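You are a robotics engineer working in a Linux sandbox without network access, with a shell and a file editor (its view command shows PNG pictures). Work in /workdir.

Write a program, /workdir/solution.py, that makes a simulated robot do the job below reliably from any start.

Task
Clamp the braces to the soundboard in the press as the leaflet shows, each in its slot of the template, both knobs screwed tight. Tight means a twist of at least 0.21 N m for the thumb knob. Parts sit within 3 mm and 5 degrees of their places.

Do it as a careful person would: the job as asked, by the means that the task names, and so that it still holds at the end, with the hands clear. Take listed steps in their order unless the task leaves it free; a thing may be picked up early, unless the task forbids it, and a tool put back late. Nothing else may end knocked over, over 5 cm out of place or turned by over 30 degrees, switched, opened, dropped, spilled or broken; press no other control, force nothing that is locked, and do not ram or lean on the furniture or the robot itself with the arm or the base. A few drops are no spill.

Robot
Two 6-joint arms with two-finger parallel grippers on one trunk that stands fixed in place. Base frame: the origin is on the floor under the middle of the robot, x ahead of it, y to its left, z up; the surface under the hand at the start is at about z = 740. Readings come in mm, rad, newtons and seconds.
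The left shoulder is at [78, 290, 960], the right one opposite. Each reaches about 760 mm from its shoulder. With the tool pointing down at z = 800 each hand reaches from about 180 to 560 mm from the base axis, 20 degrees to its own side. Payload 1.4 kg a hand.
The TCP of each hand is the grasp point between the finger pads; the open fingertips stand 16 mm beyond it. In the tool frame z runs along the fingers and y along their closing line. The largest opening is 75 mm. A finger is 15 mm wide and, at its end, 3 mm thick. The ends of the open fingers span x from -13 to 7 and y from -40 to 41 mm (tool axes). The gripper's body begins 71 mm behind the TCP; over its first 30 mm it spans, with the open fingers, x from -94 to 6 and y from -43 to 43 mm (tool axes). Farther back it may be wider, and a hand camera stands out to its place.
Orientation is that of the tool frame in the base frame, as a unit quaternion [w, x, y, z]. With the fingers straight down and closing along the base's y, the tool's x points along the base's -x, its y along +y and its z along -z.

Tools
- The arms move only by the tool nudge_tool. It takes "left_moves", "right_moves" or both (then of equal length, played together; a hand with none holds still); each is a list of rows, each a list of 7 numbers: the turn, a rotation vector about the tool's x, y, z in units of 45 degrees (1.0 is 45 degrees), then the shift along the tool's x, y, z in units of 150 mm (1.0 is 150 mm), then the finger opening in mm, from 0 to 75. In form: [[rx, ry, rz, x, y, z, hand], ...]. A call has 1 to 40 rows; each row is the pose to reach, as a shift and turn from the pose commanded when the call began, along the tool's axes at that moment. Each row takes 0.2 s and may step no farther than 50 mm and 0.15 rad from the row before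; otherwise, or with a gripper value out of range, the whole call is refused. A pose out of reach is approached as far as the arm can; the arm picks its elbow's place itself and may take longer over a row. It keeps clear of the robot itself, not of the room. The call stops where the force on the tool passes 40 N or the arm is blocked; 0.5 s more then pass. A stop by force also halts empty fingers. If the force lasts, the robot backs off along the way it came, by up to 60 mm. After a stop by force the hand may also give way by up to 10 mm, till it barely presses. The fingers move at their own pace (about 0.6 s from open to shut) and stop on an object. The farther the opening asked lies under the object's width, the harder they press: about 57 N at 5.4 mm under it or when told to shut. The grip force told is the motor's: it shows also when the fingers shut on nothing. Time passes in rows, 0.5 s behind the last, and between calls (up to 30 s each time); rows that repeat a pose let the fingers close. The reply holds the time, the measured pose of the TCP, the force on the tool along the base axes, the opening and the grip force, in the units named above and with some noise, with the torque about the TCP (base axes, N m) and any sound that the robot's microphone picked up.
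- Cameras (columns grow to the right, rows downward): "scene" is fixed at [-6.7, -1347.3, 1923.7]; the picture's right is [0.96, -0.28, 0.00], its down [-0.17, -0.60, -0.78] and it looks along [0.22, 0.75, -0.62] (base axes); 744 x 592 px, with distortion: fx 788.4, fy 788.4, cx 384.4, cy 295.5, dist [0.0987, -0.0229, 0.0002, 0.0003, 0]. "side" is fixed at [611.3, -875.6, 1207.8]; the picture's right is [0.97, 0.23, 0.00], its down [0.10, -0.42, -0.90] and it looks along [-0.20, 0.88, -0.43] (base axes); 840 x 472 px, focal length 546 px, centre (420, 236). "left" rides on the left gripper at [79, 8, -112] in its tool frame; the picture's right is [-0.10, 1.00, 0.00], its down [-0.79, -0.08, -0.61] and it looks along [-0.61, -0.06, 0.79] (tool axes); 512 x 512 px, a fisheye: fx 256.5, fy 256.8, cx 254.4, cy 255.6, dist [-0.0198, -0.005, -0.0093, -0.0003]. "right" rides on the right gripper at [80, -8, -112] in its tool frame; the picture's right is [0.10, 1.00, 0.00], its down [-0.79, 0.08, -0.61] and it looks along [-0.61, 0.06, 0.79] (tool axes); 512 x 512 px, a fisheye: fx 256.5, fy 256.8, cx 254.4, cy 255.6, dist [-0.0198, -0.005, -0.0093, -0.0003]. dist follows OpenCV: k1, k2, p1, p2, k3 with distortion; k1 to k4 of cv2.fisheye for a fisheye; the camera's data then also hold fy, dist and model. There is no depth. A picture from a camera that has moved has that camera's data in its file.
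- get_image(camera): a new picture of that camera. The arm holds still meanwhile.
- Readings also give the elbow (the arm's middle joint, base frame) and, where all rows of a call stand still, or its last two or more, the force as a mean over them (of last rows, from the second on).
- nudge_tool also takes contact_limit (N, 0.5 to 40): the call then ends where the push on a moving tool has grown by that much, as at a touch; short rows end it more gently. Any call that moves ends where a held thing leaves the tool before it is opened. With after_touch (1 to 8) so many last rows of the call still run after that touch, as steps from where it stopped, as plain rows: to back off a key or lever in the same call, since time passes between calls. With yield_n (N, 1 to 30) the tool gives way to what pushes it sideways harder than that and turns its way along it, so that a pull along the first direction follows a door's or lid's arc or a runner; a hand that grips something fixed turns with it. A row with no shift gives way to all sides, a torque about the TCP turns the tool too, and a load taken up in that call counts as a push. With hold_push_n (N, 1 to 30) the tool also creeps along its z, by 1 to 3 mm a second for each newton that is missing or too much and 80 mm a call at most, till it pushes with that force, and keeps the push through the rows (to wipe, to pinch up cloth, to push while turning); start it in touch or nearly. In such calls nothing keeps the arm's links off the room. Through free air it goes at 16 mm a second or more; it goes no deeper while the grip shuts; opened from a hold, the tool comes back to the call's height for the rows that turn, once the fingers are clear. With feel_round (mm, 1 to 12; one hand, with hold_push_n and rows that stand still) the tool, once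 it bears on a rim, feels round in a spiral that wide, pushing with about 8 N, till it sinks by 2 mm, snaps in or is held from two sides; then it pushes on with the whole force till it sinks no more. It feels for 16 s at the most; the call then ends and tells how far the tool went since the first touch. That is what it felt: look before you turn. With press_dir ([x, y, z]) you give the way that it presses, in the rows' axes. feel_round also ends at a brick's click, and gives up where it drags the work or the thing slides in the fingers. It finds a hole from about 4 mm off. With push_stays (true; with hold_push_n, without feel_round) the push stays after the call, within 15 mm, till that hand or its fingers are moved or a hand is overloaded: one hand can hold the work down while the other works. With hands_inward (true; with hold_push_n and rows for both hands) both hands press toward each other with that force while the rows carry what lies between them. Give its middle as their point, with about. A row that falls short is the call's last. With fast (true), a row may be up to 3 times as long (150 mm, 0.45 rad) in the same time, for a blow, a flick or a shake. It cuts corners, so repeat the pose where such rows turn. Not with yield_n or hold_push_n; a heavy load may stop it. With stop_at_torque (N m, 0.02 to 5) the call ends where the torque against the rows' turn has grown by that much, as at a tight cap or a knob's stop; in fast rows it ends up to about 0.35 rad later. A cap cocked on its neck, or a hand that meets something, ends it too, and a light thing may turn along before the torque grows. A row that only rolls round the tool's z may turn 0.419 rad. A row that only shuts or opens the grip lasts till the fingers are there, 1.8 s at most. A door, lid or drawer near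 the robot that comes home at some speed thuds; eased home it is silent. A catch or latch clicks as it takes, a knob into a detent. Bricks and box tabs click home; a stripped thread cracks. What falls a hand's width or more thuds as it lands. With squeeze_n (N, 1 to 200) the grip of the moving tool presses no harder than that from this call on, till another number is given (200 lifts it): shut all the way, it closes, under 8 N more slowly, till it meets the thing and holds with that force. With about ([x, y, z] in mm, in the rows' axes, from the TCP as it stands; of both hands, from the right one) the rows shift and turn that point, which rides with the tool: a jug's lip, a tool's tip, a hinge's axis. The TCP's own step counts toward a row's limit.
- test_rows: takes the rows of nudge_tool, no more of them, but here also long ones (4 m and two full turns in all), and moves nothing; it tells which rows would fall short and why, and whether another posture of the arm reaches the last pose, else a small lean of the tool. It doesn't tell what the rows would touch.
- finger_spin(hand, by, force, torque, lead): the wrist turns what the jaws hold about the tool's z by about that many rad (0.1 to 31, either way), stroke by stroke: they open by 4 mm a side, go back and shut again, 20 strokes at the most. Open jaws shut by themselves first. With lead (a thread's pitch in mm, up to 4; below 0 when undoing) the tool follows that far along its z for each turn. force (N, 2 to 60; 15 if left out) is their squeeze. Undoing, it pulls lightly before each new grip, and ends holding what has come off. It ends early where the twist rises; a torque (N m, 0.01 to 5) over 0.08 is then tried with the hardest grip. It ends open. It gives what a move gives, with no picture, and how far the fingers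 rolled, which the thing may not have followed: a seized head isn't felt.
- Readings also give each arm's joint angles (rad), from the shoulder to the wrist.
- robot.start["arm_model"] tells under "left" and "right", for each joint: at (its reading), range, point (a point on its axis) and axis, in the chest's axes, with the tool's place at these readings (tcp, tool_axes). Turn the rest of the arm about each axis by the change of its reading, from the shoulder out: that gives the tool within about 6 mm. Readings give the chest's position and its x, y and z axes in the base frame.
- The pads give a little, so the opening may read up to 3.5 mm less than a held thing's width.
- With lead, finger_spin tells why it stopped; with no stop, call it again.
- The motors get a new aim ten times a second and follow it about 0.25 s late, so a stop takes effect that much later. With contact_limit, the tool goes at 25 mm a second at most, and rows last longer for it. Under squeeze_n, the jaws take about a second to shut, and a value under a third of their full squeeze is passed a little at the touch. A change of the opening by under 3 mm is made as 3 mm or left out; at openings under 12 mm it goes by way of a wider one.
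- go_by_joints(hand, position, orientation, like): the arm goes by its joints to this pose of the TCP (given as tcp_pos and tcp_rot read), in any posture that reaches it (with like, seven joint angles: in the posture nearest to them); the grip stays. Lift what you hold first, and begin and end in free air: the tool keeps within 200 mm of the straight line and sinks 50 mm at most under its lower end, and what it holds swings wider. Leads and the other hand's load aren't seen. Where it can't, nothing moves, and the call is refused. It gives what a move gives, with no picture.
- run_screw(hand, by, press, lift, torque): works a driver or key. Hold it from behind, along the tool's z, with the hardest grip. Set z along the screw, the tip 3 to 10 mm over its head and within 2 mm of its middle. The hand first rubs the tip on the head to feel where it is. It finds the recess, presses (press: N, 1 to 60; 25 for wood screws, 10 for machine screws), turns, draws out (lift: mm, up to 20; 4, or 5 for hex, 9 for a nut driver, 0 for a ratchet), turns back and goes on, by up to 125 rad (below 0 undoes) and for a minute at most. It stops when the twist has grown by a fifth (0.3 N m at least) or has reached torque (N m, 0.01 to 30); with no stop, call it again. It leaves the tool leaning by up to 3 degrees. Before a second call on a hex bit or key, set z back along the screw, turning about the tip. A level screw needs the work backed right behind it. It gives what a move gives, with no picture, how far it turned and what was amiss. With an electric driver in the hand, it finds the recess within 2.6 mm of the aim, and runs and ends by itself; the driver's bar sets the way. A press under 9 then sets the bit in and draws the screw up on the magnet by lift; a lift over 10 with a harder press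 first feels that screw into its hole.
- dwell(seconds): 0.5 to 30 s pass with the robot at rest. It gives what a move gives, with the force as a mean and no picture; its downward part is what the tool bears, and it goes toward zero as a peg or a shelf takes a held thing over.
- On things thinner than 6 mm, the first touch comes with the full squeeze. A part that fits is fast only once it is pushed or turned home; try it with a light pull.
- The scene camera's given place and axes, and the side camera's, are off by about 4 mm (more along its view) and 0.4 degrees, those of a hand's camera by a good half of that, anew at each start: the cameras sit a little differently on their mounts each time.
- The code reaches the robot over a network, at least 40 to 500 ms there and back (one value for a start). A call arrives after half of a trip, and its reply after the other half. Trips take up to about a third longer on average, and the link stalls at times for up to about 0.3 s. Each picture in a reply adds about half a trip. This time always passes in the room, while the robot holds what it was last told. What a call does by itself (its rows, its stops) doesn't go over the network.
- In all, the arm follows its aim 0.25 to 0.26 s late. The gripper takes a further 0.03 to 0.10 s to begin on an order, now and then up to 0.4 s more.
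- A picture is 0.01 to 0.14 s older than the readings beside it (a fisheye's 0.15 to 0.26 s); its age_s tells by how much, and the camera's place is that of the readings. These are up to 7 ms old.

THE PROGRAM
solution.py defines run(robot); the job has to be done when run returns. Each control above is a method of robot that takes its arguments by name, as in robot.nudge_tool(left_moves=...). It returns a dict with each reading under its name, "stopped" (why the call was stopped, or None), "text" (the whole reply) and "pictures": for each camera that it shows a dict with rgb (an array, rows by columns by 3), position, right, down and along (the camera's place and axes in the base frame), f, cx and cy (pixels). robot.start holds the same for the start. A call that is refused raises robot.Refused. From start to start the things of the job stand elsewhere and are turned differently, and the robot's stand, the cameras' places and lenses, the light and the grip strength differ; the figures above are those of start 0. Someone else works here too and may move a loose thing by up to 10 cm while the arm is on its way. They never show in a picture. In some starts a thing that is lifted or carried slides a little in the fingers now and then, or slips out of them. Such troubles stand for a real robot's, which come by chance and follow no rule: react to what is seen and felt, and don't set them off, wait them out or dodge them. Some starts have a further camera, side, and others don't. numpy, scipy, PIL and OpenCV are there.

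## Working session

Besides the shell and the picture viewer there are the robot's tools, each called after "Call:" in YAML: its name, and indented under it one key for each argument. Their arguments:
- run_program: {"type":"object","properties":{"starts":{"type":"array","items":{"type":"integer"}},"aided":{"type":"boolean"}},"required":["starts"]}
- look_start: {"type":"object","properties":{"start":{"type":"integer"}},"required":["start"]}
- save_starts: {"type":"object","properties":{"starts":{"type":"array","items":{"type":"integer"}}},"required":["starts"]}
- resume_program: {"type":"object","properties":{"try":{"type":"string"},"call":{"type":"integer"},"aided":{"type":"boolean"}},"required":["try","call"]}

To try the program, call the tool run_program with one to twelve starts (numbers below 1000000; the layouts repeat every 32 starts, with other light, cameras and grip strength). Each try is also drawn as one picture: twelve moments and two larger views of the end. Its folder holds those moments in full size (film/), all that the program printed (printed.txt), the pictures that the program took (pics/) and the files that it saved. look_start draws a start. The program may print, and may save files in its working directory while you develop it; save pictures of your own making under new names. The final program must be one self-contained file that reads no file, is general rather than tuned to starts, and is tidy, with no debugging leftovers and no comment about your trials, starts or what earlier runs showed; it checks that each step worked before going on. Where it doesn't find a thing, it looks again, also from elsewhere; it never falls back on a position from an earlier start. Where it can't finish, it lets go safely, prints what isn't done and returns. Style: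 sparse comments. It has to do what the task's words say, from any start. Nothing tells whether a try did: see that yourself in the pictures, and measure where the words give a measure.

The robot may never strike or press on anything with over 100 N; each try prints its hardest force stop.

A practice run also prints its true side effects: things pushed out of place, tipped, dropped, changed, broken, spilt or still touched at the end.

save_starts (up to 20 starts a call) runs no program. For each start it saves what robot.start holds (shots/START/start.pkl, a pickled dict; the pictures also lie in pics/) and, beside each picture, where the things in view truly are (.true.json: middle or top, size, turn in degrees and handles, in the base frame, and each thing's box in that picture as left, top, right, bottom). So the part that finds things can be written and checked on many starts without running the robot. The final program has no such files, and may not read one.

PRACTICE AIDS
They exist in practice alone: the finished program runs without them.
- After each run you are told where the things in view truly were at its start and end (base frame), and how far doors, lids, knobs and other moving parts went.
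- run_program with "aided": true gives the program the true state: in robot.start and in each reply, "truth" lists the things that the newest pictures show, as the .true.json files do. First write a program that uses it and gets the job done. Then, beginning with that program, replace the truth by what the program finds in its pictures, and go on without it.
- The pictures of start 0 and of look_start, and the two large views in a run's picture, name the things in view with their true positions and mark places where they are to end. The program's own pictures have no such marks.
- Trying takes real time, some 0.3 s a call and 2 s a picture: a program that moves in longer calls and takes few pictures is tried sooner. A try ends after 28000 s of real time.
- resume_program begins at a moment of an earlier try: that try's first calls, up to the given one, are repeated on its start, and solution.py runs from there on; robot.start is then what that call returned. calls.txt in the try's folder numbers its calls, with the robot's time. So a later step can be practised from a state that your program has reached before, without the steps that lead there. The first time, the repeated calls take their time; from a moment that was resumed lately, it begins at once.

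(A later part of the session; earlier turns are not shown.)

```bash
cd /workdir; cat src/i_job.py
```

```text
# The job

HALF_TURN = flat(yaw=np.pi)
MEETING = shift(400, 0, TABLE + 120)  # where one hand passes a brace to the other
PLACES = [(x, y) for y in (-490, -250, -10, 230, 480) for x in (310, 490, 670)]
CUES = {BOARD: wooden, TEMPLATE: orange, CAUL: wooden}


class Job(Hands):

    def __init__(self, robot):
        super().__init__(robot)
        self.plates, self.before, self.work = {}, {}, None

    def survey(self):
        x, y = self.press.X[:2, 3]
        for hand, shape in (('right', TEMPLATE), ('left', BOARD)):
            if shape not in self.plates:
                places = [(x + ahead, y + SIDE[hand] * aside) for aside in (280, 420) for ahead in (-70, -200, 50)]
                pic, fit = self.find(self.arm(hand), shape, TABLE + 24, CUES[shape], places)
                self.learn(pic, fit, TABLE + 24)
                self.plates[shape] = Thing(shape, levelled(fit.X, TABLE + 24))
                self.rests[shape] = Thing(REST, levelled(fit.X, TABLE))
                self.things += [self.plates[shape], self.rests[shape]]
        pic, fit = self.find(self.nearer((x, y)), CAUL, TABLE, wooden, [(x - 185, y), (x - 185, y + 80), (x - 185, y - 80)])
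        self.plates[CAUL] = Thing(CAUL, levelled(fit.X, TABLE))
        self.things.append(self.plates[CAUL])

    def look_over(self):
        """Scans the whole table, and keeps the pictures to tell later where a dropped brace has got to."""
        self.before = {place: self.glance(place) for place in PLACES}
        for pic in self.before.values():
            self.scan(pic)

    def look_for(self, name):
        for turn, place in itertools.product((0, 45, -45), PLACES[::-1 if name == KNOB.name else 1]):
            if not self.loose(name):
                self.scan(self.glance(place, turn=turn))
        if not self.loose(name):
            raise Trouble(f'no {name} is to be seen')

    def inspect(self, thing):
        """Takes a close look at a small part; gives it as it is now seen."""
        self.work = thing
        self.forget(thing)
        for turn in (0, 40):
            near = [t for t in self.scan(self.glance(thing.X[:3, 3], 200, turn)) if t.shape.name == thing.shape.name]
            if near:
                return min(near, key=lambda t: apart(t.X, thing.X))
        raise Trouble(f'the {thing.shape.name} is not where it was')

    def choose(self, name, targets):
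        """The loose part of this name that is handiest for the targets."""
        def cost(thing):
            move = best_move(self.models, UPRIGHT.get(name, KNOB).grasps, thing.X, targets, self.boxes([thing]), 20, 1.0)
            return (move.cost if move else 20) + 5 * (thing.trust < .58) + 30 * (thing.shape in LYING.values())

        astray = [t for t in self.loose(name) if self.on_press(t.X)]
        if astray:
            return astray[0]
        self.look_for(name)
        return self.inspect(min(self.loose(name), key=cost))

    def fetch(self, thing, targets, rise, models=None):
        """Takes a thing by a grasp that suits one of the targets, putting it down on the way where that helps."""
        self.work, models = thing, models or self.models
        for stops in range(4):
            boxes = self.boxes([thing])
            move = direct = best_move(models, thing.shape.grasps, thing.X, targets, boxes, rise, 1.0)
            if not direct or direct.cost > 3 + 2 * stops:
                spots = [X for X in self.spots(thing) if np.abs(apply(X, HOLES) - apply(thing.X, HOLES)).max() > 15]
                detour = spots and best_detour(models, thing.shape, thing.X, spots, targets, boxes, rise)
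                if detour and (not direct or detour.cost + 1 + 2 * stops < direct.cost):
                    move = detour
            if not move:
                break
            arm = self.arm(move.hand)
            if not self.on_press(thing.X):
                thing.origin = thing.X
            self.take(arm, thing, move.grasp)
            if move is direct:
                return arm, move.to
            self.put(arm, move.to)
        raise Trouble(f'the {thing.shape.name} cannot be reached')

    def lay_plate(self, shape, z):
        thing = self.work = self.plates[shape]
        places = [shift(z=z)] + [shift(z=z) @ HALF_TURN] * (shape is CAUL)
        place = min(places, key=lambda T: abs(yaw_of(inv(self.press.X @ T) @ thing.X)))
        holes = apply(inv(self.press.X @ place) @ thing.X, HOLES) - HOLES
        arm = self.arms[self.busy]
        if np.abs(holes[:, :2]).max() > 8 or holes[:, 2].max() + z > STUD_TOP - 3:
            arm, X = self.fetch(thing, [self.press.X @ T for T in places], STUD_TOP + 8 - z)
            place = inv(self.press.X) @ X
            self.slide_down(arm, place, self.onto_studs(arm, place))
        for _ in range(3):
            if self.proud(arm, thing, self.press, place, (0, SHANK_TOP - z)) < 4.3:
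                return self.settled(thing, self.press.X @ place)
            move = best_move(self.models, shape.grasps, thing.X, [self.press.X @ place], self.boxes([thing]), 10, 1.0)
            if not move:
                break
            arm = self.arm(move.hand)
            self.take(arm, thing, move.grasp, 0)
            self.slide_down(arm, place, self.over(arm, self.press))
        raise Trouble(f'the {shape.name} hangs on the studs')

    def lay_caul(self):
        """Lays the caul; where that would stretch the arms too far, the press is drawn a little nearer first."""
        def handy(press):
            strains = efforts(self.models, CAUL.grasps, [press @ shift(z=CAUL_LEVEL)], 35)
            return (strains + [g.cost for g in CAUL.grasps]).min() < 3.3

        while not handy(self.press.X) and apart(self.press.X, self.press.origin) < 30 and not self.on_press(self.plates[CAUL].X):
            hand = self.nearer(self.press.X[:3, 3]).hand
            self.draw_press(next((d for d in range(20, 60, 5) if handy(drawn(self.press.X, hand, d - 8))), 60))
        self.lay_plate(CAUL, CAUL_LEVEL)

    def settled(self, thing, X):
        thing.X, self.work = X, None
        self.stack.append(thing)

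    def foot_of(self, thing):
        """Looks at a lying brace from the side, bringing it nearer if need be; tells to which side its foot is."""
        views = [Grasp((0, 0), 77, way * 90 * DEG, tilt, 0, 0, (45 - tilt) / 5) for way in (1, -1) for tilt in (45, 40, 35)]
        for _ in range(3):
            move = best_move(self.models, views, thing.X, [thing.X], self.boxes(), 0)
            if move:
                arm = self.arm(move.hand)
                arm.opening = 75.0
                self.travel(arm, arm.model.solve(thing.X @ move.grasp.G))
                return foot_side(*self.sight(arm, thing), thing.shape)
            spots = [X for X in self.spots(thing) if takeable(self.models, views[::3], X, PLINTH)[1].min(initial=9) < 1]
            self.put(*self.fetch(thing, spots, 20))
        raise Trouble(f'the foot of the {thing.shape.name} is not to be seen')

    def stand_up(self, thing):
        """Stands a lying brace on its foot: one hand offers it by an end, and the other takes it at right angles."""
        self.work = thing
        foot, giver = self.foot_of(thing), self.nearer(thing.X[:3, 3])
        taker, side = next(arm for arm in self.arms.values() if arm is not giver), SIDE[giver.hand]
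        turn, (length, width, height) = flat(yaw=np.pi * (foot != side)), SIZES[thing.shape.name]
        X = self.fetch(thing, [MEETING @ pose(rx(-side * 45 * DEG)) @ turn], 20, [giver.model])[1]
        self.travel(giver, giver.model.solve(X @ inv(thing.X)))
        self.feel(giver, giver.look(), spread(.2, .4))
        upright = Thing(UPRIGHT[thing.shape.name], giver.tool() @ thing.X @ turn @ pose(rx(side * 90 * DEG), (0, side * height / 2, width / 2)))
        grasp = Grasp((length / 2 - 54, 0), 6, 0, 10, width, 24)
        try:
            self.travel(taker, taker.model.solve(upright.X @ shift(z=80) @ grasp.G))
            if not self.seize(taker, upright, grasp):
                raise Trouble(f'the fingers missed the {thing.shape.name}')
        finally:
            done, self.busy = (giver, taker.hand) if taker.held else (taker, giver.hand)
            done.held = None
            done.grip(45)
            done.follow(done.line(done.tool() @ shift(z=-60)), .3)
            self.park(done)
        self.work, upright.origin = upright, thing.origin
        self.feel(taker, taker.look(), spread(1, 1.5))
        self.put(taker, self.spot_for(taker))
        return self.inspect(upright)

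    def rake(self, thing):
        """Sweeps a far brace nearer with the caul; gives it as it is then seen."""
        arm, caul = self.nearer(thing.X[:3, 3]), self.plates[CAUL]
        fixed, heading = np.vstack([self.boxes([caul, *self.loose()]), self.leaflet()]), bearing(arm.hand, thing.X[:3, 3])
        grasp, poses, end = best_stroke(arm.model, caul, thing, self.boxes([caul, thing]), fixed, self.press.X[1, 3])
        drawn_in = arm.model.solve(flat(*SHOULDER[arm.hand], heading) @ pose(pointing(0, grasp.tilt * DEG), (350, 0, -100)))
        self.work = caul
        self.take(arm, caul, grasp)
        self.travel(arm, drawn_in)
        self.travel(arm, arm.model.solve(shift(z=25) @ poses[0] @ inv(caul.X)))
        for leg in (poses[:1], poses[1:]):
            arm.follow([arm.model.solve(shift(z=-2) @ X @ inv(caul.X)) for X in leg], .25, False)
        thing.X = end
        arm.rise(40)
        self.travel(arm, drawn_in)
        self.put(arm, caul.origin)
        return self.inspect(thing)

    def set_brace(self, name, slot):
        template = self.plates[TEMPLATE]
        targets = [template.X @ slot, template.X @ slot @ HALF_TURN]
        thing = self.choose(name, targets)
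        for _ in range(3):
            if not takeable(self.models, thing.shape.grasps + thing.shape.rough, thing.X, self.boxes([thing]))[0]:
                thing = self.rake(thing)
        while thing.shape is not UPRIGHT[name]:
            thing = self.stand_up(thing)
        arm, X = self.fetch(thing, targets, 20)
        place = inv(template.X) @ X
        self.insert(arm, template, place, TEMPLATE.top)
        self.let_go(arm, X, 8)
        if self.proud(arm, thing, template, place) > 2.2:
            raise Trouble(f'the {name} is not down in its slot')
        self.settled(thing, X)

    def start_knob(self, x):
        targets = [self.press.X @ flat(x, 0, THREAD_TOP, yaw) for yaw in np.arange(0, 360, 15) * DEG]
        self.scan(self.glance(self.plates[CAUL].origin[:3, 3]))  # the caul may have hidden one
        thing = self.choose(KNOB.name, targets)
        arm, X = self.fetch(thing, targets, 20)
        place = inv(self.press.X) @ X
        self.insert(arm, self.press, place, STUD_TOP - THREAD_TOP)
        self.let_go(arm, X, 10)
        if self.proud(arm, thing, self.press, place) > 6:
            raise Trouble('the knob is not on its stud')
        thing.turns, thing.idle, thing.tight = 0, [.08], False
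        self.settled(thing, X)

    def tighten(self, x):
        """Screws the knob on this stud down, stroke by stroke, till the twist tells that it is tight."""
        place = shift(x, 0, CAUL_TOP)
        knob = min(self.stack, key=lambda t: apart(t.X, self.press.X @ place))
        seat = (self.press.X @ place)[:3, 3]
        hand, grasp, start, end = best_sweep(self.models, seat, self.boxes([knob, self.press]))
        arm = self.arm(hand)
        arm.opening = grasp.opening
        self.travel(arm, arm.model.solve(shift(z=30) @ flat(*seat, start) @ grasp.G))
        seat = (self.base_in(arm.look(), self.press) @ place)[:3, 3]
        ready = flat(*seat, start) @ grasp.G
        arm.follow(arm.line(ready), .3)
        squeeze = 22
        while True:
            arm.settle(ready, 1.5, tries=2)
            arm.grip(0, squeeze_n=squeeze)
            if not 25 < arm.width < 35:
                raise Trouble('the fingers missed the knob')
            knob.turns += (start - end) / (2 * np.pi)
            step = 4 * DEG if knob.tight else 15 * DEG if knob.turns > 5.1 else start - end
            most = self.turn_knob(arm, seat, grasp, start, end, step, knob.idle)
            knob.tight = most > .17
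            if most >= TIGHT:
                break
            if knob.turns > 14:
                raise Trouble('the knob does not get tight')
            squeeze = min(squeeze + 6 * knob.tight, 50)
        arm.rise(30)
        if self.proud(arm, knob, self.press, place) > 3.5:
            raise Trouble('the knob is tight before it is down')

    def strays(self, lost):
        """Poses of the things that have newly come to lie on the table and may be the lost brace, the likeliest first."""
        name, found = lost.shape.name, []
        size, known = SIZES[name][0], [t for t in self.things if t.shape in SMALL and t not in self.loose(name)]
        fixtures = np.vstack([t.boxes() for t in known] + [rest.boxes()[:2] for rest in self.rests.values()])
        for place, before in self.before.items():
            pic = self.uncovered(self.glance(place), known, 3)
            for patch in arrivals(pic, before):
                X, length, width = self.resting(pic, patch)
                far, ends = np.linalg.norm(pic.T[:3, 3] - X[:3, 3]), apply(X, np.outer([1, -1], [.4 * length, 0, 0]))
                core = 2 * cv2.distanceTransform(patch, cv2.DIST_L2, 3).max() * far / pic.f[0]
                colour = stuff(pic)[name][patch > 0].mean()
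                fringe = any(all(clearance(end[None], box[None], 0) < 10 for end in ends) for box in fixtures)
                alike = .45 * size < length < size + 25 and width < 36 and core > 12 and colour > .25
                if alike and far < 450 and X[0, 3] > 205 and not fringe:
                    found.append((abs(length - size - 4) + far / 10 + apart(X, lost.X) / 12 - 25 * colour, X))
        return [X for _, X in sorted(found, key=lambda f: f[0])]

    def clear_stray(self, lost):
        """Takes a brace that lies anyhow, on or against something, to the free mat."""
        name = lost.shape.name
        for X in self.strays(lost)[:2]:
            thing, doubles = Thing(LYING.get(name, UPRIGHT[name]), X), [t for t in self.loose(name) if apart(t.X, X) < 20]
            spots = sorted(self.spots(thing), key=lambda spot: apart(spot, X))[:1200]
            move = best_move(self.models, stray_grasps(SIZES[name][0]), X, spots, self.boxes(doubles))
            if move:
                arm = self.arm(move.hand)
                arm.opening = move.grasp.opening
                self.travel(arm, arm.model.solve(shift(z=45) @ X @ move.grasp.A))
                if self.seize(arm, thing, move.grasp):
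                    self.forget(*doubles)
                    arm.rise(55, .3)
                    return self.put(arm, shift(z=move.grasp.proud) @ move.to)

    def find_plate(self, thing):
        """Looks for a plate around the place where it was last, and on the studs."""
        point, shape, loose = thing.X[:3, 3], thing.shape, spread(np.array([8, 8, 5]), np.array([10, 10, 15]))
        known = [thing.X] + [self.press.X @ shift(z=z) for z in (8, SHANK_TOP, STUD_TOP)]
        known += [levelled(thing.X, z) @ shift(0, y) for z in (TABLE + 5, TABLE + 30, TABLE + 55) for y in (-25, 0, 25)]
        for step in ((0, 0), (-70, 0), (0, 90), (0, -90), (70, 0)):
            pic = self.view(self.nearer(point), np.r_[point[:2] + step, TABLE + 24], 340, 10)
            starts = known + [X for z in (0, 25, 50) for X in guesses(pic, shape, TABLE + z, pale if shape is BOARD else CUES[shape], 3)]
            fit = max((fit_at(pic, shape.edges, X, loose) for X in starts), key=lambda f: f.good * f.share)
            if fit.share > .55 and fit.good > len(shape.edges.P) / 8:
                thing.X = fit.X
                return self.things.append(thing)
        raise Trouble(f'the {shape.name} is not to be seen')

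    def find_again(self, thing, trial):
        if thing.shape is KNOB and thing in self.things and self.on_press(thing.X):
            return
        self.forget(thing)
        if thing.shape not in SMALL:
            return self.find_plate(thing)
        name, count = thing.shape.name, len(self.loose(thing.shape.name))
        self.scan(self.glance(thing.X[:3, 3]))
        if name in SIZES and (trial > 1 or len(self.loose(name)) <= count):
            self.clear_stray(thing)

    def spot_for(self, arm):
        """A handy place on the mat for the small part that this arm holds."""
        thing, spots = arm.held, self.spots(arm.held)
        costs = efforts([arm.model], [thing.grasp], [*spots, thing.origin])[0, :-1, 0] + [apart(X, arm.tool()) / 300 for X in spots]
        free = (spots[k] for k in np.argsort(costs) if np.isfinite(costs[k]) and hand_clear(spots[k] @ thing.grasp.G, thing.grasp.opening, self.boxes()))
        return next(free, thing.origin)

    def free_hand(self):
        """Lifts the hand clear and puts down what it still holds."""
        arm = self.arms[self.busy]
        if arm.held and not arm.holds():
            arm.held.X, arm.held = arm.tool() @ arm.held.X, None
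        if not arm.held:
            arm.grip(max(arm.opening, arm.width + 8))
        if arm.tool()[2, 3] < TABLE + 130:
            arm.rise(55)
        arm.anchor()
        if arm.held:
            self.put(arm, self.spot_for(arm) if arm.held.shape in SMALL else arm.held.origin)

    def recover(self, trial):
        self.free_hand()
        if self.stack:
            with contextlib.suppress(Trouble):
                self.track_press(self.arms[self.busy])
        if self.work:
            self.find_again(self.work, trial)

    def steps(self):
        yield 'finding the press', self.find_press, ()
        yield 'finding the plates', self.survey, ()
        yield 'the soundboard', self.lay_plate, (BOARD, 0)
        yield 'the template', self.lay_plate, (TEMPLATE, BOARD.top)
        yield 'finding the small parts', self.look_over, ()
        for name, slots in SLOTS.items():
            for k, slot in enumerate(slots, 1):
                yield f'{name} {k}', self.set_brace, (name, slot)
        yield 'the caul', self.lay_caul, ()
        for words, x in (('left', STUD), ('right', -STUD)):
            yield f'putting on the {words} knob', self.start_knob, (x,)
        for words, x in (('tightening the left', STUD), ('tightening the right', -STUD), ('rechecking the left', STUD)):
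            yield f'{words} knob', self.tighten, (x,)

    def attempt(self, step, args=()):
        for trial in range(10):
            try:
                if trial:
                    self.recover(trial)
                step(*args)
                return True
            except Exception as trouble:  # whatever went wrong, the hand has to be freed
                print('Trouble:', trouble)
        return False

    def withdraw(self):
        self.free_hand()
        self.park(self.arms[self.busy])


def run(robot):
    job = Job(robot)
    steps = list(job.steps())
    while steps and job.attempt(*steps[0][1:]):
        steps.pop(0)
    job.attempt(job.withdraw)
    print('Not done: ' + ', '.join(words for words, _, _ in steps) if steps else 'The braces are clamped and both knobs are tight.')
```

```bash
cd /workdir; cat src/f_bench.py; cat dev/x16.py
```

```text
# The bench

class Thing:
    def __init__(self, shape, X, trust=1.0):
        self.shape, self.X, self.origin, self.trust = shape, X, X, trust

    def top(self):
        return self.X[2, 3] + self.shape.top

    def boxes(self):
        B = self.shape.boxes
        centres = apply(self.X, np.c_[B[:, :2], B[:, 4]])
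        return np.c_[centres[:, :2], np.full(len(B), yaw_of(self.X)), B[:, 2:4], centres[:, 2]]


MAP_X, MAP_Y = np.arange(200, 900, 4.0), np.arange(-700, 700, 4.0)
PLINTH = np.array([[0, 0, 0, 183, 438, 890], [60, 300, 0, 75, 75, 1050], [60, -300, 0, 75, 75, 1050]])


def clearance(points, boxes, floor=TABLE):
    """The least distance of points from the floor and from upright boxes (x, y, yaw, half length, half width, top)."""
    d = points[:, None, :2] - boxes[:, :2]
    c, s = np.cos(boxes[:, 2]), np.sin(boxes[:, 2])
    outside = np.stack([np.abs(d[..., 0] * c + d[..., 1] * s) - boxes[:, 3], np.abs(d[..., 1] * c - d[..., 0] * s) - boxes[:, 4], points[:, 2:] - boxes[:, 5]])
    gap = np.linalg.norm(np.maximum(outside, 0), axis=0) + np.minimum(outside.max(0), 0)
    return min(gap.min(initial=1e3), points[:, 2].min() - floor)


def hand_points(opening):
    return np.vstack(finger_lumps(opening) + BODY + [CAMERA])


def bearing(hand, point):
    return np.arctan2(point[1] - SHOULDER[hand][1], point[0] - SHOULDER[hand][0])


class Bench:
    """What is known of the table, and how the arms get about and look at it."""

    def __init__(self, robot):
        self.arms = {hand: Arm(robot, hand) for hand in SIDE}
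        self.things, self.stack, self.views, self.rests, self.press, self.busy = [], [], [], {}, None, None
        self.models = [arm.model for arm in self.arms.values()]
        self.mat = np.zeros((len(MAP_Y), len(MAP_X)), bool)

    def boxes(self, but=()):
        return np.vstack([PLINTH] + [t.boxes() for t in self.things if t not in but])

    def leaflet(self):
        """Boxes round the upper and the lower half of the leaflet, which leans back behind the press."""
        x, y = self.press.X[:2, 3] if self.press else (485, 0)
        free = MAP_Y[self.mat[:, np.abs(MAP_X - x - 215).argmin()]] - y
        right, left = free[free < -90].max(initial=-305), free[free > 90].min(initial=305)
        return np.array([[x + ahead, y + (left + right) / 2, 0, 110, (left - right) / 2 + 35, TABLE + top] for ahead, top in ((290, 265), (225, 130))])

    def forget(self, *things):
        self.things = [t for t in self.things if t not in things]

    def arm(self, hand):
        """The arm that is to work now; the other one makes room."""
        if self.busy not in (None, hand):
            self.park(self.arms[self.busy])
        self.busy = hand
        return self.arms[hand]

    def nearer(self, point):
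        return self.arm('left' if point[1] > 0 else 'right')

    def park(self, arm):
        side = SIDE[arm.hand]
        self.travel(arm, arm.model.solve(pose(pointing(side * 45 * DEG), (270, side * 510, 940))))

    def travel(self, arm, q, pace=1.0):
        """Goes to joint angles by a way that is high enough."""
        points, boxes, floor = hand_points(arm.opening), self.boxes(), TABLE + (35 if self.press else 80)
        if arm.held:
            points = np.vstack([points, apply(arm.held.X, arm.held.shape.points)])
        if arm.held and arm.held.shape is CAUL:
            boxes = np.vstack([boxes, self.leaflet()])

        def above(q, lift):
            return arm.model.solve(shift(z=lift) @ arm.model.tool(q)) if lift else q

        def room(q):
            return clearance(apply(arm.model.tool(q), points), boxes, floor)

        ends = [next((above(end, lift) for lift in range(0, 160, 10) if room(above(end, lift)) > 22), end) for end in (arm.q, q)]
        for lift in range(0, 290 if arm.held else 150, 20):
            a, b = above(ends[0], lift), above(ends[1], lift)
            if min(room(between) for between in np.linspace(a, b, 3 + int(np.abs(a - b).max() / .08))) > 18:
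                break
        path, last = [], arm.q
        for q in (ends[0], a, b, ends[1], q):
            if np.abs(q - last).max() > 1e-4:
                way = np.sign(q - last) * (np.abs(q - last) > .5 * DEG)
                path.append(arm.led(q, way))
                last = q
        arm.send(path + path[-1:] * 2 + [arm.led(last)], pace)

    def view(self, arm, point, far=330.0, tilt=0.0, turn=0.0, lean=0.0):
        """Takes a picture of a point from that far off; angles in degrees from the arm's own direction."""
        shunned = np.vstack([PLINTH, self.leaflet()[0]])

        def flaw(T):
            q, spare = joints(arm.hand, T)
            return max(0, 10 - spare) + max(0, q[3] - Q_MAX[3]) / DEG + max(0, 25 - clearance(apply(T, hand_points(75)), shunned))

        turns = [pointing(bearing(arm.hand, point), angle * DEG, lean * DEG) @ rz(-turn * DEG) for angle in [*np.arange(tilt, 50, 5), -10, -20]]
        poses = [pose(R, point - R @ (MOUNT[arm.hand][:3, 3] + far * np.array([-.17, 0, .985]))) for R in turns]
        arm.opening = 75.0
        self.travel(arm, arm.model.solve(min(poses, key=flaw)))
        return arm.look()

    def glance(self, point, far=290.0, turn=0.0):
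        return self.view(self.nearer(point), np.r_[point[:2], TABLE + 8], far, 0, turn)

    def learn(self, pic, fit, z=None):
        self.views.append((pic.hand, pic.q, fit, z))
        self.press.X = calibrate({hand: arm.model for hand, arm in self.arms.items()}, self.views, self.press.X)
        self.arms[pic.hand].place_camera(pic)
        fit.X = pic.T @ fit.C

    def find(self, arm, shape, z, cue, places):
        for place in places:
            pic = self.view(arm, np.array([*place, z]), 350, 10)
            fit = search(pic, shape, z, cue)
            if fit:
                return pic, fit
        raise Trouble(f'the {shape.name} is not to be seen')

    def find_press(self):
        """Finds the press, and calibrates both arms on views of it."""
        for arm in self.arms.values():
            arm.anchor()
            self.park(arm)
        for hand, side in SIDE.items():
            arm = self.arm(hand)
            places = [(x, y * side) for y in (30, 200, -130) for x in (520, 400, 620)]
            pic, fit = self.find(arm, PRESS, TABLE + 24, wooden, ([self.press.X[:2, 3]] if self.press else []) + places)
            if not self.press:
                self.press = Thing(PRESS, levelled(fit.X, TABLE + 24))
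                self.things.append(self.press)
            self.learn(pic, fit)
            for far, tilt, turn, lean, y in ((270, 5, -65, 0, 0), (240, 25, -25, 18, -30), (250, 0, 0, 0, 80), (240, 30, 30, -18, 0), (270, 5, 65, 0, 30)):
                pic = self.view(arm, self.press.X[:3, 3] + [0, y * side, 0], far, tilt, turn, lean)
                fit = fit_at(pic, PRESS.edges, self.press.X, on_table(1, .3))
                if fit.share > .7 and fit.good > 150:
                    self.learn(pic, fit)

    def uncovered(self, pic, things, grow=2):
        arm = self.arms[pic.hand]
        for thing in things:
            C = inv(arm.model.eye()) @ thing.X if thing is arm.held else inv(pic.T) @ thing.X
            pic = pic.without(pic.shadow(thing.shape.lumps, C, grow))
        return pic

    def loose(self, name=None):
        return [t for t in self.things if t.shape in SMALL and t not in self.stack and name in (None, t.shape.name)]

    def scan(self, pic):
        """Notes the free mat and the small parts in a picture; gives those that it shows best so far."""
        masks = stuff(pic)
        self.mat |= pic.without(1 - masks['mat']).ortho(shift(z=TABLE), MAP_X, MAP_Y)[1]
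        pic = self.uncovered(pic, [t for t in self.things if t not in self.loose()], 3)
        found = []
        for fit in find_small(pic, masks):
            thing = Thing(fit.shape, fit.X, fit.merit - np.linalg.norm(fit.C[:3, 3]) / 2500)
            rivals = [t for t in self.loose() if apart(t.X, thing.X) < 22]
            if all(t.trust < thing.trust for t in rivals):
                self.forget(*rivals)
                self.things.append(thing)
                found.append(thing)
        return found

    def resting(self, pic, patch):
        """Level pose, length and width of a patch, followed down the line of sight till it rests on something."""
        boxes = self.boxes(self.loose())
        for z in np.arange(TABLE + 44, TABLE - 1, -1):
            X, length, width = moments(pic, cv2.findNonZero(patch), z + 6)
            if sum(clearance(apply(X, [(x * length, 0, -6)]), boxes) < .5 for x in np.linspace(-.45, .45, 7)) > 1:
                break
        return levelled(X, z), length, width

    def spots(self, thing):
        """Poses where a thing could be put down: a plate on its rest or crosswise on the press, a small part on the free mat."""
        shape, spots = thing.shape, []
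        rim = lifted(resample(shape.outline, 15)[0], 0)
        if shape in self.rests:
            spots = [self.rests[shape].X @ flat(x, 0, REST.top, yaw * DEG) for x in (0, -30, -55) for yaw in (0, 20, -20)]
            spots = [X for X in spots if clearance(apply(X, rim), self.press.boxes()) > 6]
        if shape is TEMPLATE:
            spots += [self.press.X @ flat(0, 25, BOARD.top, yaw * DEG) for yaw in (-50, -70, -90)]
        if shape in SMALL:
            room, boxes = cv2.distanceTransform(self.mat.astype(np.uint8), cv2.DIST_L2, 5) * 4, self.boxes([thing])
            for x, y, yaw in itertools.product(MAP_X[15:110:8], MAP_Y[25:-25:8], np.arange(0, 60 if shape is KNOB else 360, 20) * DEG):
                P = apply(flat(x, y, TABLE + 5, yaw), rim)
                if room[tuple(((P[:, 1::-1] - (MAP_Y[0], MAP_X[0])) // 4).astype(int).T)].min() > 21 and clearance(P, boxes, 0) > 21:
                    spots.append(flat(x, y, TABLE, yaw))
        return spots


def run(robot):
    b, fresh = restored(robot, Job)
    rng = np.random.default_rng(int(abs(b.arms['left'].q[0]) * 1e7))
    S = shift(*SHOULDER['right'])
    try:
        for k, (n, f, a) in enumerate(b.steps()):
            if k < 5:
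                b.attempt(f, a)
        for trial in range(TRIES):
            name = ['cross brace', 'fan brace', 'cross brace', 'tail block'][trial % 4]
            try:
                thing = b.inspect(max(b.loose(name), key=lambda t: apart(t.X, S)))
                if apart(thing.X, S) < 665:
                    boxes = np.vstack([b.boxes([thing]), b.leaflet()])
                    move = None
                    for r in range(720, 640, -10):
                        spots = []
                        for _ in range(25):
                            a = rng.uniform(-38, 5) * DEG
                            X = S @ flat(yaw=a) @ flat(r, 0, TABLE - 960, rng.uniform(0, 6.28))
                            if clearance(apply(X, thing.shape.points), boxes, 0) > 45 and abs(X[1, 3] - b.press.X[1, 3]) < 560:
                                spots.append(X)
                        move = spots and best_move([b.arms['right'].model], thing.shape.grasps + thing.shape.rough, thing.X, spots, boxes, 25, .1)
                        if move:
                            break
                    arm = b.arm('right')
                    b.work = thing
                    b.take(arm, thing, move.grasp)
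                    lay = thing.shape.top > 10 and name != 'tail block' and rng.random() < .5
                    b.put(arm, move.to @ pose(rx(rng.choice([-1, 1]) * 40 * DEG), (0, 0, 6)) if lay else move.to)
                    thing.X = move.to
                    thing = b.inspect(thing)
                X = thing.X
                tag = f'TRY {name[:3]}{thing.shape.top} {X[:2, 3].round()} r {apart(X, S):.0f} off {((yaw_of(X) - bearing("right", X[:3, 3])) / DEG + 90) % 180 - 90:.0f}'
                try:
                    after = b.rake(thing)
                    say(tag, f'planned {thing.X[:2, 3].round()} r {apart(thing.X, S):.0f} got top {after.shape.top} {after.X[:2, 3].round()} r {apart(after.X, S):.0f}')
                except Trouble as t:
                    say(tag, 'FAIL', str(t)[:90])
                    b.recover(0)
            except Exception:
                say('TRY setup', traceback.format_exc()[-200:])
                    b.recover(0)
        b.attempt(b.withdraw)
    finally:
        dump()
```

```bash
cd /workdir; cat src/h_hands.py
```

```text
# Taking and putting

class Hands(Bench):
    """Takes things up and puts them down. A held thing's X is its pose in the tool's frame."""

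    def on_press(self, X):
        return X[2, 3] > TABLE + 15 and (np.abs((inv(self.press.X) @ X)[:2, 3]) < (170, 100)).all()

    def exposed(self, shape, X):
        """The edges of a shape at X that a slot of the template does not hide."""
        if shape.name in SIZES and self.on_press(X):
            return shape.edges[apply(inv(self.press.X) @ X, shape.edges.P)[:, 2] > BOARD.top + TEMPLATE.top + 1].coloured((0, 0, 0))
        return shape.edges

    def sight(self, arm, thing):
        higher = [t for t in self.things if t is not thing and t.top() > thing.top() - 1]
        pic = self.uncovered(arm.look(), higher)
        fit = fit_at(pic, self.exposed(thing.shape, thing.X), thing.X, on_table(1.5, 1, .3 if thing.shape in SMALL else .6))
        if fit.share < .45 or fit.good < 20:
            raise Trouble(f'the {thing.shape.name} is not where it was')
        thing.X = fit.X
        return pic, fit

    def seize(self, arm, thing, grasp):
        """Comes down on a thing and shuts the fingers; tells whether they hold it."""
        goal, tip = thing.X @ grasp.A, shift(z=12)
        over = thing.X @ shift(z=thing.shape.top - grasp.low + 4) @ grasp.A
        arm.opening = grasp.opening
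        arm.follow(arm.line(over), .4)
        arm.settle(over, 1.0, (.4, .4, .5, 1, 1, .3))
        arm.follow(arm.line(goal), .25)
        arm.settle(goal, 1.1, tries=3)
        for extra in (0, 1, 2.5, 4) * (arm.stretched() or grasp.sink > 0):  # far out, only the shoulder sets the height well
            high = (arm.tool() @ tip - goal @ tip)[2, 3] + grasp.sink
            if high > 2:
                arm.follow([arm.dipped(arm.q, high + extra)], .2, False)
        miss = untwist(inv(arm.tool() @ tip) @ goal @ tip)
        arm.grip(0, squeeze_n=thing.shape.squeeze)
        if not -4.5 < arm.width - grasp.span < grasp.play:
            arm.grip(grasp.opening)
            return False
        self.forget(thing)
        arm.held, thing.grasp, thing.felt = thing, grasp, False
        thing.X = tip @ twist(miss * [0, 1, 0, 1, 0, 1]) @ inv(grasp.G @ tip)
        return True

    def take(self, arm, thing, grasp, lift=55):
        small = thing.shape in SMALL
        arm.opening = min(75.0, grasp.opening + 25 * small)
        self.travel(arm, arm.model.solve(thing.X @ shift(z=30 + small * max(10, grasp.tilt)) @ grasp.A))
        self.sight(arm, thing)
        if not self.seize(arm, thing, grasp):
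            raise Trouble(f'the fingers missed the {thing.shape.name}')
        if lift:
            arm.rise(lift, .3)
        self.feel(arm, arm.look(), spread(np.array([.3, .3, .5]), .9) if small else spread(2, 1.5))

    def feel(self, arm, pic, doubt):
        """Finds how the held thing sits in the fingers, where it may have slid down; doubt is about the fingertips, in the tool's axes."""
        thing, eye, small = arm.held, arm.model.eye(), arm.held.shape in SMALL
        if not arm.holds():
            raise Trouble(f'the {thing.shape.name} slipped out of the fingers')
        if thing.shape is CAUL:  # its handle lies flat between the pads
            doubt = doubt * np.array([.1, 1, .1, 1, .1, 1]) ** 2
        edges, doubt = thing.shape.edges.coloured((0, 0, 0)), carried(doubt, inv(thing.X) @ shift(z=12))
        if small:  # too little of it shows to tell its distance
            ray = np.r_[0, 0, 0, unit((inv(thing.X) @ eye)[:3, 3])]
            across = np.eye(6) - .9 * np.outer(ray, ray)
            doubt = across @ doubt @ across
        down = -arm.tool()[2, :3] * [1, 0, 1]

        def slid(drop, swing=0):
            return Fit(pic, edges, inv(eye) @ pose(ry(swing * DEG), down * drop + 12 * UP) @ shift(z=-12) @ thing.X, doubt)

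        fits = [slid(drop) for drop in (0, 2, 4, 6)]
        if not small and max(f.share for f in fits) < .8:
            fits += [slid(drop, swing) for swing in (5, -5, 10, -10, 15, -15) for drop in (0, 4)]
            fits += [Fit(pic, edges, max(fits, key=lambda f: f.share).C @ shift(x), doubt) for x in (-3.5, 3.5)]
        if not small and max(f.share for f in fits) < .6:
            wide = carried(spread(5, 3), inv(thing.X) @ shift(z=12))
            fits += [Fit(pic, edges, Fit(pic, thing.shape.edges, f.C, wide).C, doubt) for f in fits[:16:2]]
        best = max(fits, key=lambda f: f.share)
        if not small and best.share < .45:
            raise Trouble(f'the {thing.shape.name} is not seen in the fingers')
        if best.share > (max(.72, fits[0].share + .3) if small else fits[0].share + .06):
            thing.X = eye @ best.C
        elif not (small and thing.felt):
            thing.X = eye @ fits[0].C
        thing.felt = True

    def put(self, arm, X):
        goal = X @ inv(arm.held.X)
        self.travel(arm, arm.model.solve(shift(z=14) @ goal))
        arm.settle(shift(z=7) @ goal, 1.2)
        arm.follow(arm.line(shift(z=-1) @ goal), .2, False)
        self.let_go(arm, X, 10)

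    def let_go(self, arm, X, slack):
        arm.relax()
        thing, arm.held = arm.held, None
        thing.X = X
        self.things.append(thing)
        arm.grip(max(arm.width + 4, min(thing.grasp.opening, thing.grasp.span + slack)))
        arm.rise(40)

    def misfit(self, arm, entry, keys, hover):
        """How far two key points of the held thing would miss their entry when dipped by the shoulder, with the derivative."""
        P, J, turn = arm.motion(apply(arm.held.X, keys))
        error = apply(entry, keys) - P
        arc = J[:, :2, 1] / J[:, 2:, 1]
        along, across = entry[:2, 0], entry[:2, 1]
        roll = rvec(entry[:3, :3] @ (arm.tool() @ arm.held.X)[:3, :3].T) @ entry[:3, 0]
        table = np.concatenate([(error + UP * hover)[..., None], J], 2)
        side = np.concatenate([error[:, :2, None], J[:, :2]], 2) - arc[..., None] * np.concatenate([error[:, 2:, None], J[:, 2:]], 2)
        rows = np.vstack([along @ side.mean(0), across @ side, .2 * table[:, 2].mean(0), .15 * (table[0, 2] - table[1, 2]), .12 / DEG * np.r_[roll, entry[:3, 0] @ turn]])
        rows[3:, 0] -= np.clip(rows[3:, 0], -.2, .2)
        return rows[:, 0], rows[:, 1:]

    def base_in(self, pic, base, cover=(), doubt=.5):
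        """The pose of the press or of the template, as this picture has it; the uppermost plate on it helps."""
        parts = []
        for layer in [base] + [t for t in self.stack if t.shape in LANDMARKS and t is not base][-1:]:
            edges = LANDMARKS[layer.shape].raised(layer.X[2, 3] - base.X[2, 3])
            clear = self.uncovered(pic, [t for t in self.stack if t.top() > layer.top() + 1])
            parts.append(edges[locate(clear, edges, inv(pic.T) @ base.X)[0]])
        pic, edges = self.uncovered(pic, cover), sum(parts[1:], parts[0])
        fit = fit_at(pic, edges, base.X, on_table(doubt, .4 * doubt))
        if fit.share < .75:
            wide = max((fit_at(pic, edges, base.X, spread(move / 4, move)) for move in (2, 4, 8)), key=lambda f: f.share)
            fit = wide if wide.share > fit.share + .08 else fit
        if fit.share < .4:
            raise Trouble(f'the {base.shape.name} is not where it was')
        return fit.X

    def move_press(self, X):
        move = X @ inv(self.press.X)
        for thing in [self.press, *self.stack]:
            thing.X = move @ thing.X

    def track_press(self, arm):
        """Finds the press anew, with all that is on it, in case it has slid."""
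        pic = self.view(arm, self.press.X[:3, 3], 330, 10)
        self.move_press(levelled(self.base_in(pic, self.press, doubt=9), self.press.X[2, 3]))

    def draw_press(self, distance):
        """Draws one end of the press towards the robot by its stud."""
        arm = self.nearer(self.press.X[:3, 3])
        stud = max(HOLES, key=lambda hole: SIDE[arm.hand] * apply(self.press.X, hole)[1])
        grasps, strains = takeable([arm.model], pinches(stud[:2], 0, 8, 22, 14), self.press.X, self.boxes())
        if not grasps:
            raise Trouble('the press cannot be reached')
        grasp = grasps[np.argmin(strains.ravel() + [g.cost for g in grasps])]
        arm.opening = grasp.opening
        self.travel(arm, arm.model.solve(shift(z=35) @ self.press.X @ grasp.G))
        start = self.base_in(arm.look(), self.press) @ grasp.G
        arm.follow(arm.line(start), .25)
        arm.settle(start, 1.5, tries=2)
        arm.grip(0, squeeze_n=30)
        for lag in (0, 10, 20, 30):
            if start[0, 3] - arm.tool()[0, 3] < distance - 4:
                arm.follow(arm.line(shift(-distance - lag) @ start), .2, False)
        arm.relax()
        arm.grip(grasp.opening)
        self.move_press(drawn(self.press.X, arm.hand, start[0, 3] - arm.tool()[0, 3]))
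        arm.rise(35)
        self.track_press(arm)

    def over(self, arm, base, doubt=.7):
        """Looks at the held thing and the thing under it; gives the latter's pose."""
        small = arm.held.shape in SMALL
        pic = self.uncovered(arm.look(), [t for t in self.stack if small and t.shape in SMALL])
        self.feel(arm, pic, spread(.2, .4) if small else spread(doubt, doubt))
        return self.base_in(pic, base, [arm.held])

    def offsets(self, arm, seat, keys):
        """How far key points of the held thing are from where they would be on the seat, in its axes."""
        return apply(inv(seat) @ arm.tool() @ arm.held.X, keys) - keys

    def align(self, arm, base, mouth, keys):
        """Hovers so that a dip takes the held thing's key points to mouth, in the base's frame; gives the base's pose."""
        for look in range(4):
            seen = self.over(arm, base)
            if look == 3 or np.linalg.norm(self.misfit(arm, seen @ mouth, keys, 4)[0]) < .75:
                return seen
            arm.mend(lambda: self.misfit(arm, seen @ mouth, keys, 4), .45, 7)

    def onto_studs(self, arm, place):
        """Dips the held plate onto the studs' tips; gives the press's pose once both holes are on."""
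        def look():
            press = self.over(arm, self.press, 1.5)
            return press, self.offsets(arm, press @ mouth, HOLES)

        mouth, aim, width = levelled(place, STUD_TOP), np.zeros(2), arm.width
        nearer = {BOARD: min(1.1, (arm.held.grasp.tilt / 40) ** 2), TEMPLATE: .4, CAUL: 0}[arm.held.shape]  # a bright plate seems so much nearer
        self.travel(arm, arm.model.solve(self.press.X @ shift(z=9) @ mouth @ inv(arm.held.X)))
        for along, aside in np.add([(0, 0), (0, 0), (0, .8), (0, -.8), (0, 0), (2, 0), (-2, 0), (0, 1.5), (0, -1.5), (0, 0)], (0, nearer)):
            press = self.align(arm, self.press, mouth @ shift(*aim + (along, aside)), HOLES)
            arm.follow([arm.dipped(arm.q, self.offsets(arm, press @ mouth, HOLES)[:, 2].mean() + 7)], .2, False)
            press, holes = look()
            if holes[:, 2].min() > -2.5:
                aim = np.clip(aim - .5 * np.clip(holes[:, :2].mean(0) - (along, aside), -2, 2), -2, 2)
                self.rub(arm, press @ mouth, [(4, aside, 0), (-4, aside, 0)], -3)
                press, holes = look()
            if holes[:, 2].min() < -2.5 and holes[:, 2].max() > -1.7:  # one hole is on: swing about it
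                on = holes[:, 2].argmin()
                turns = np.array([1, -1, 1.6, -1.6]) * DEG * np.sign(holes[1 - on, 1] * HOLES[on, 0])
                self.rub(arm, press @ mouth, [(holes[on, 0], -HOLES[on, 0] * a, a) for a in turns], holes[:, 2].mean() - 4)
                press, holes = look()
            if holes[:, 2].max() < -1.7 and np.abs(holes[:, :2]).max() < 5:
                return press
            arm.follow([arm.dipped(arm.q, holes[:, 2].min() - 4.5)], .2, False)
            if arm.width < width - 1:
                break
        raise Trouble(f'the {arm.held.shape.name} does not go onto the studs')

    def slide_down(self, arm, place, press):
        """Lowers a plate along the studs, working it to and fro where their shanks begin, and lets it go."""
        def way(*stops):
            return [arm.model.solve(press @ shift(*stop) @ inv(arm.held.X)) for stop in stops]

        turn, z = levelled(place, 0), place[2, 3] + arm.held.grasp.proud
        press = press @ turn
        arm.follow(arm.line(press @ shift(z=SHANK_TOP - 4.5) @ inv(arm.held.X), 8), .2, False)
        for angle in (0, 0, .5, -.5, 0, 1, -1, 0, 1.5, 0):
            press = self.over(arm, self.press, 1.5) @ turn
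            holes = self.offsets(arm, press, HOLES)
            caught = holes[:, 2] > SHANK_TOP - 2.2
            if not caught.any():
                break
            swing = -6.5 * rz(angle)[:2, :2] @ unit(holes[caught, :2].mean(0) + 1e-3)
            arm.follow(way(*[(*(swing * s), SHANK_TOP - 2 - k / 3) for k, s in enumerate((0, .5, 1, 0, -.5, -1, 0, .5, 1, 0))]), .2, False)
        if z < SHANK_TOP - 8:
            arm.follow(arm.line(press @ shift(z=z) @ inv(arm.held.X), 8), .2, False)
        self.let_go(arm, self.press.X @ place, 9)

    def rub(self, arm, seat, offsets, enough):
        """Strokes the held thing to these offsets (x, y, yaw) from its seat, bearing down lightly, till it is low enough."""
        for x, y, yaw in offsets:
            now = inv(seat) @ arm.tool() @ arm.held.X
            if now[2, 3] < enough:
                return True
            stops = np.linspace([*now[:3, 3] - 2 * UP, yaw_of(now) if yaw else 0], [x, y, now[2, 3] - 4, yaw], 5)
            arm.follow([arm.model.solve(seat @ flat(*stop) @ inv(arm.held.X)) for stop in stops], .2, False)
        return (inv(seat) @ arm.tool() @ arm.held.X)[2, 3] < enough

    def sound(self, arm, base, beside):
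        """Sets the held brace down beside its slot; the touch tells where its foot is in the fingers."""
        thing = arm.held
        level = self.over(arm, base) @ beside
        arm.settle(shift(z=4) @ level @ inv(thing.X), 1.2, tries=3)
        arm.follow([arm.dipped(arm.q, self.offsets(arm, level, thing.shape.ends)[:, 2].mean() + 7)], .2, False)
        height = self.offsets(arm, self.over(arm, base) @ beside, thing.shape.ends)[:, 2].min()
        up, ray = arm.tool()[2, :3], unit(thing.X[:3, 3] - arm.model.eye()[:3, 3])
        way = ray * (ray @ up) + .5 * up
        thing.X = shift(*-height * way / (way @ up)) @ thing.X
        arm.follow([arm.dipped(arm.q, -5)], .2, False)

    def insert(self, arm, base, place, depth):
        """Works the held small part down by depth to its place in the base's frame."""
        thing = arm.held
        mouth, aside = shift(z=depth) @ place, unit(thing.grasp.G[:3, 1] * [1, 1, 0])
        ahead = np.cross(aside, UP)
        self.travel(arm, arm.model.solve(base.X @ shift(z=9) @ mouth @ inv(thing.X)))
        for k, trial in enumerate((0, 0, .9, -.9, 1.6, -1.6)):
            if thing.shape is not KNOB and k % 2 == 0:
                self.sound(arm, base, mouth @ shift(y=6 * np.sign(apply(inv(place), (0, 60, 0))[1])))
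            seat = self.align(arm, base, mouth @ shift(*aside * trial), thing.shape.ends) @ place
            arm.follow([arm.dipped(arm.q, self.offsets(arm, seat, thing.shape.ends)[:, 2].mean() - depth + 5)], .2, False)
            if self.rub(arm, seat, np.outer([-5, 4, -8, 7], ahead) + aside * trial, 4.8):
                down = self.rub(arm, seat, [4 * (a * ahead + b * aside) for a, b in ((0, 1), (0, -1), (1, 0), (-1, 0), (1, 1), (-1, -1), (0, 0))], .6)
                if self.offsets(arm, self.over(arm, base) @ place, thing.shape.ends)[:, 2].mean() < (5 if thing.shape is KNOB else 2.6):
                    return
                if not down and thing.shape is not KNOB:  # it has been pushed askew in the fingers
                    break
            arm.follow(arm.line(seat @ shift(z=depth + 5) @ inv(thing.X)), .2, False)
            if thing.shape is KNOB and self.offsets(arm, seat, thing.shape.ends)[:, 2].mean() < 4:  # the thread holds it
                return
        raise Trouble(f'the {thing.shape.name} does not go in')

    def oversee(self, arm, base, point, far, tilt, lean=0.0, cover=()):
        """A picture of a point on the press, with the camera's place taken from the base that it shows."""
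        pic = self.view(arm, point, far, tilt, 0, lean)
        pic.T = base.X @ inv(self.base_in(pic, base, cover)) @ pic.T
        return pic

    def proud(self, arm, thing, base, place, levels=(0,)):
        """Looks how far a thing that has been let go stands above its place; either end may have stuck at one of the levels."""
        seat, half, small, brace = base.X @ place, thing.shape.ends[0, 0], thing.shape in SMALL, thing.shape.name in SIZES
        edges = self.exposed(thing.shape, seat).coloured((0, 0, 0))
        doubt = spread(np.array([1, .7 / half / DEG, .4]), np.array([.5, .5, .6 if brace else 1.2]))
        starts = [seat @ pose(ry((b - a) / 2 / half), (0, 0, (a + b) / 2)) for a, b in itertools.product(levels, repeat=2)]
        for tilt, lean in ((20, 0), (30, 12), (15, -12)):
            pic = self.oversee(arm, base, seat[:3, 3] + 7 * UP, 215 if small else 280, tilt, lean, [thing])
            pic = self.uncovered(pic, [t for t in self.stack if brace and t.shape in SMALL])
            fits = [Fit(pic, edges, inv(pic.T) @ X, doubt) for X in starts]
            fit = max(fits, key=lambda f: f.good * f.share * (1.2 if f is fits[0] else 1))
            if fit.share > (.78 if brace else .55):
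                thing.X = pic.T @ fit.C
                return apply(inv(seat) @ thing.X, thing.shape.ends)[:, 2].max()
        raise Trouble(f'the {thing.shape.name} is not at its place')

    def turn_knob(self, arm, seat, grasp, start, end, step, idle):
        """One stroke of the hand about a stud; gives the highest twist. idle collects the twists of a knob that runs freely."""
        def arc(a, b):
            return [arm.model.solve(flat(*seat, h) @ grasp.G) for h in np.linspace(a, b, 2 + int(abs(b - a) / (14.5 * DEG)))[1:]]

        heading, most = start, 0.0
        while heading > end + 1e-3 and most < TIGHT:
            goal = max(end, heading - (step if most < .1 else 4 * DEG))
            aims = arm.leading(arc(heading, goal))[0]
            arm.send(aims[:1] + aims[1::2] + aims[-1:] * 3)
            heading, reading = goal, arm.twist_about(seat)
            most = max(most, reading - np.median(idle))
            if most < .1:
                idle.append(reading)
        arm.relax()
        arm.grip(grasp.opening)
        if most < TIGHT:
            aims = arm.leading(arc(heading, start))[0]
            arm.send(aims[:1] + aims[1::2] + aims[-1:])
        return most
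```

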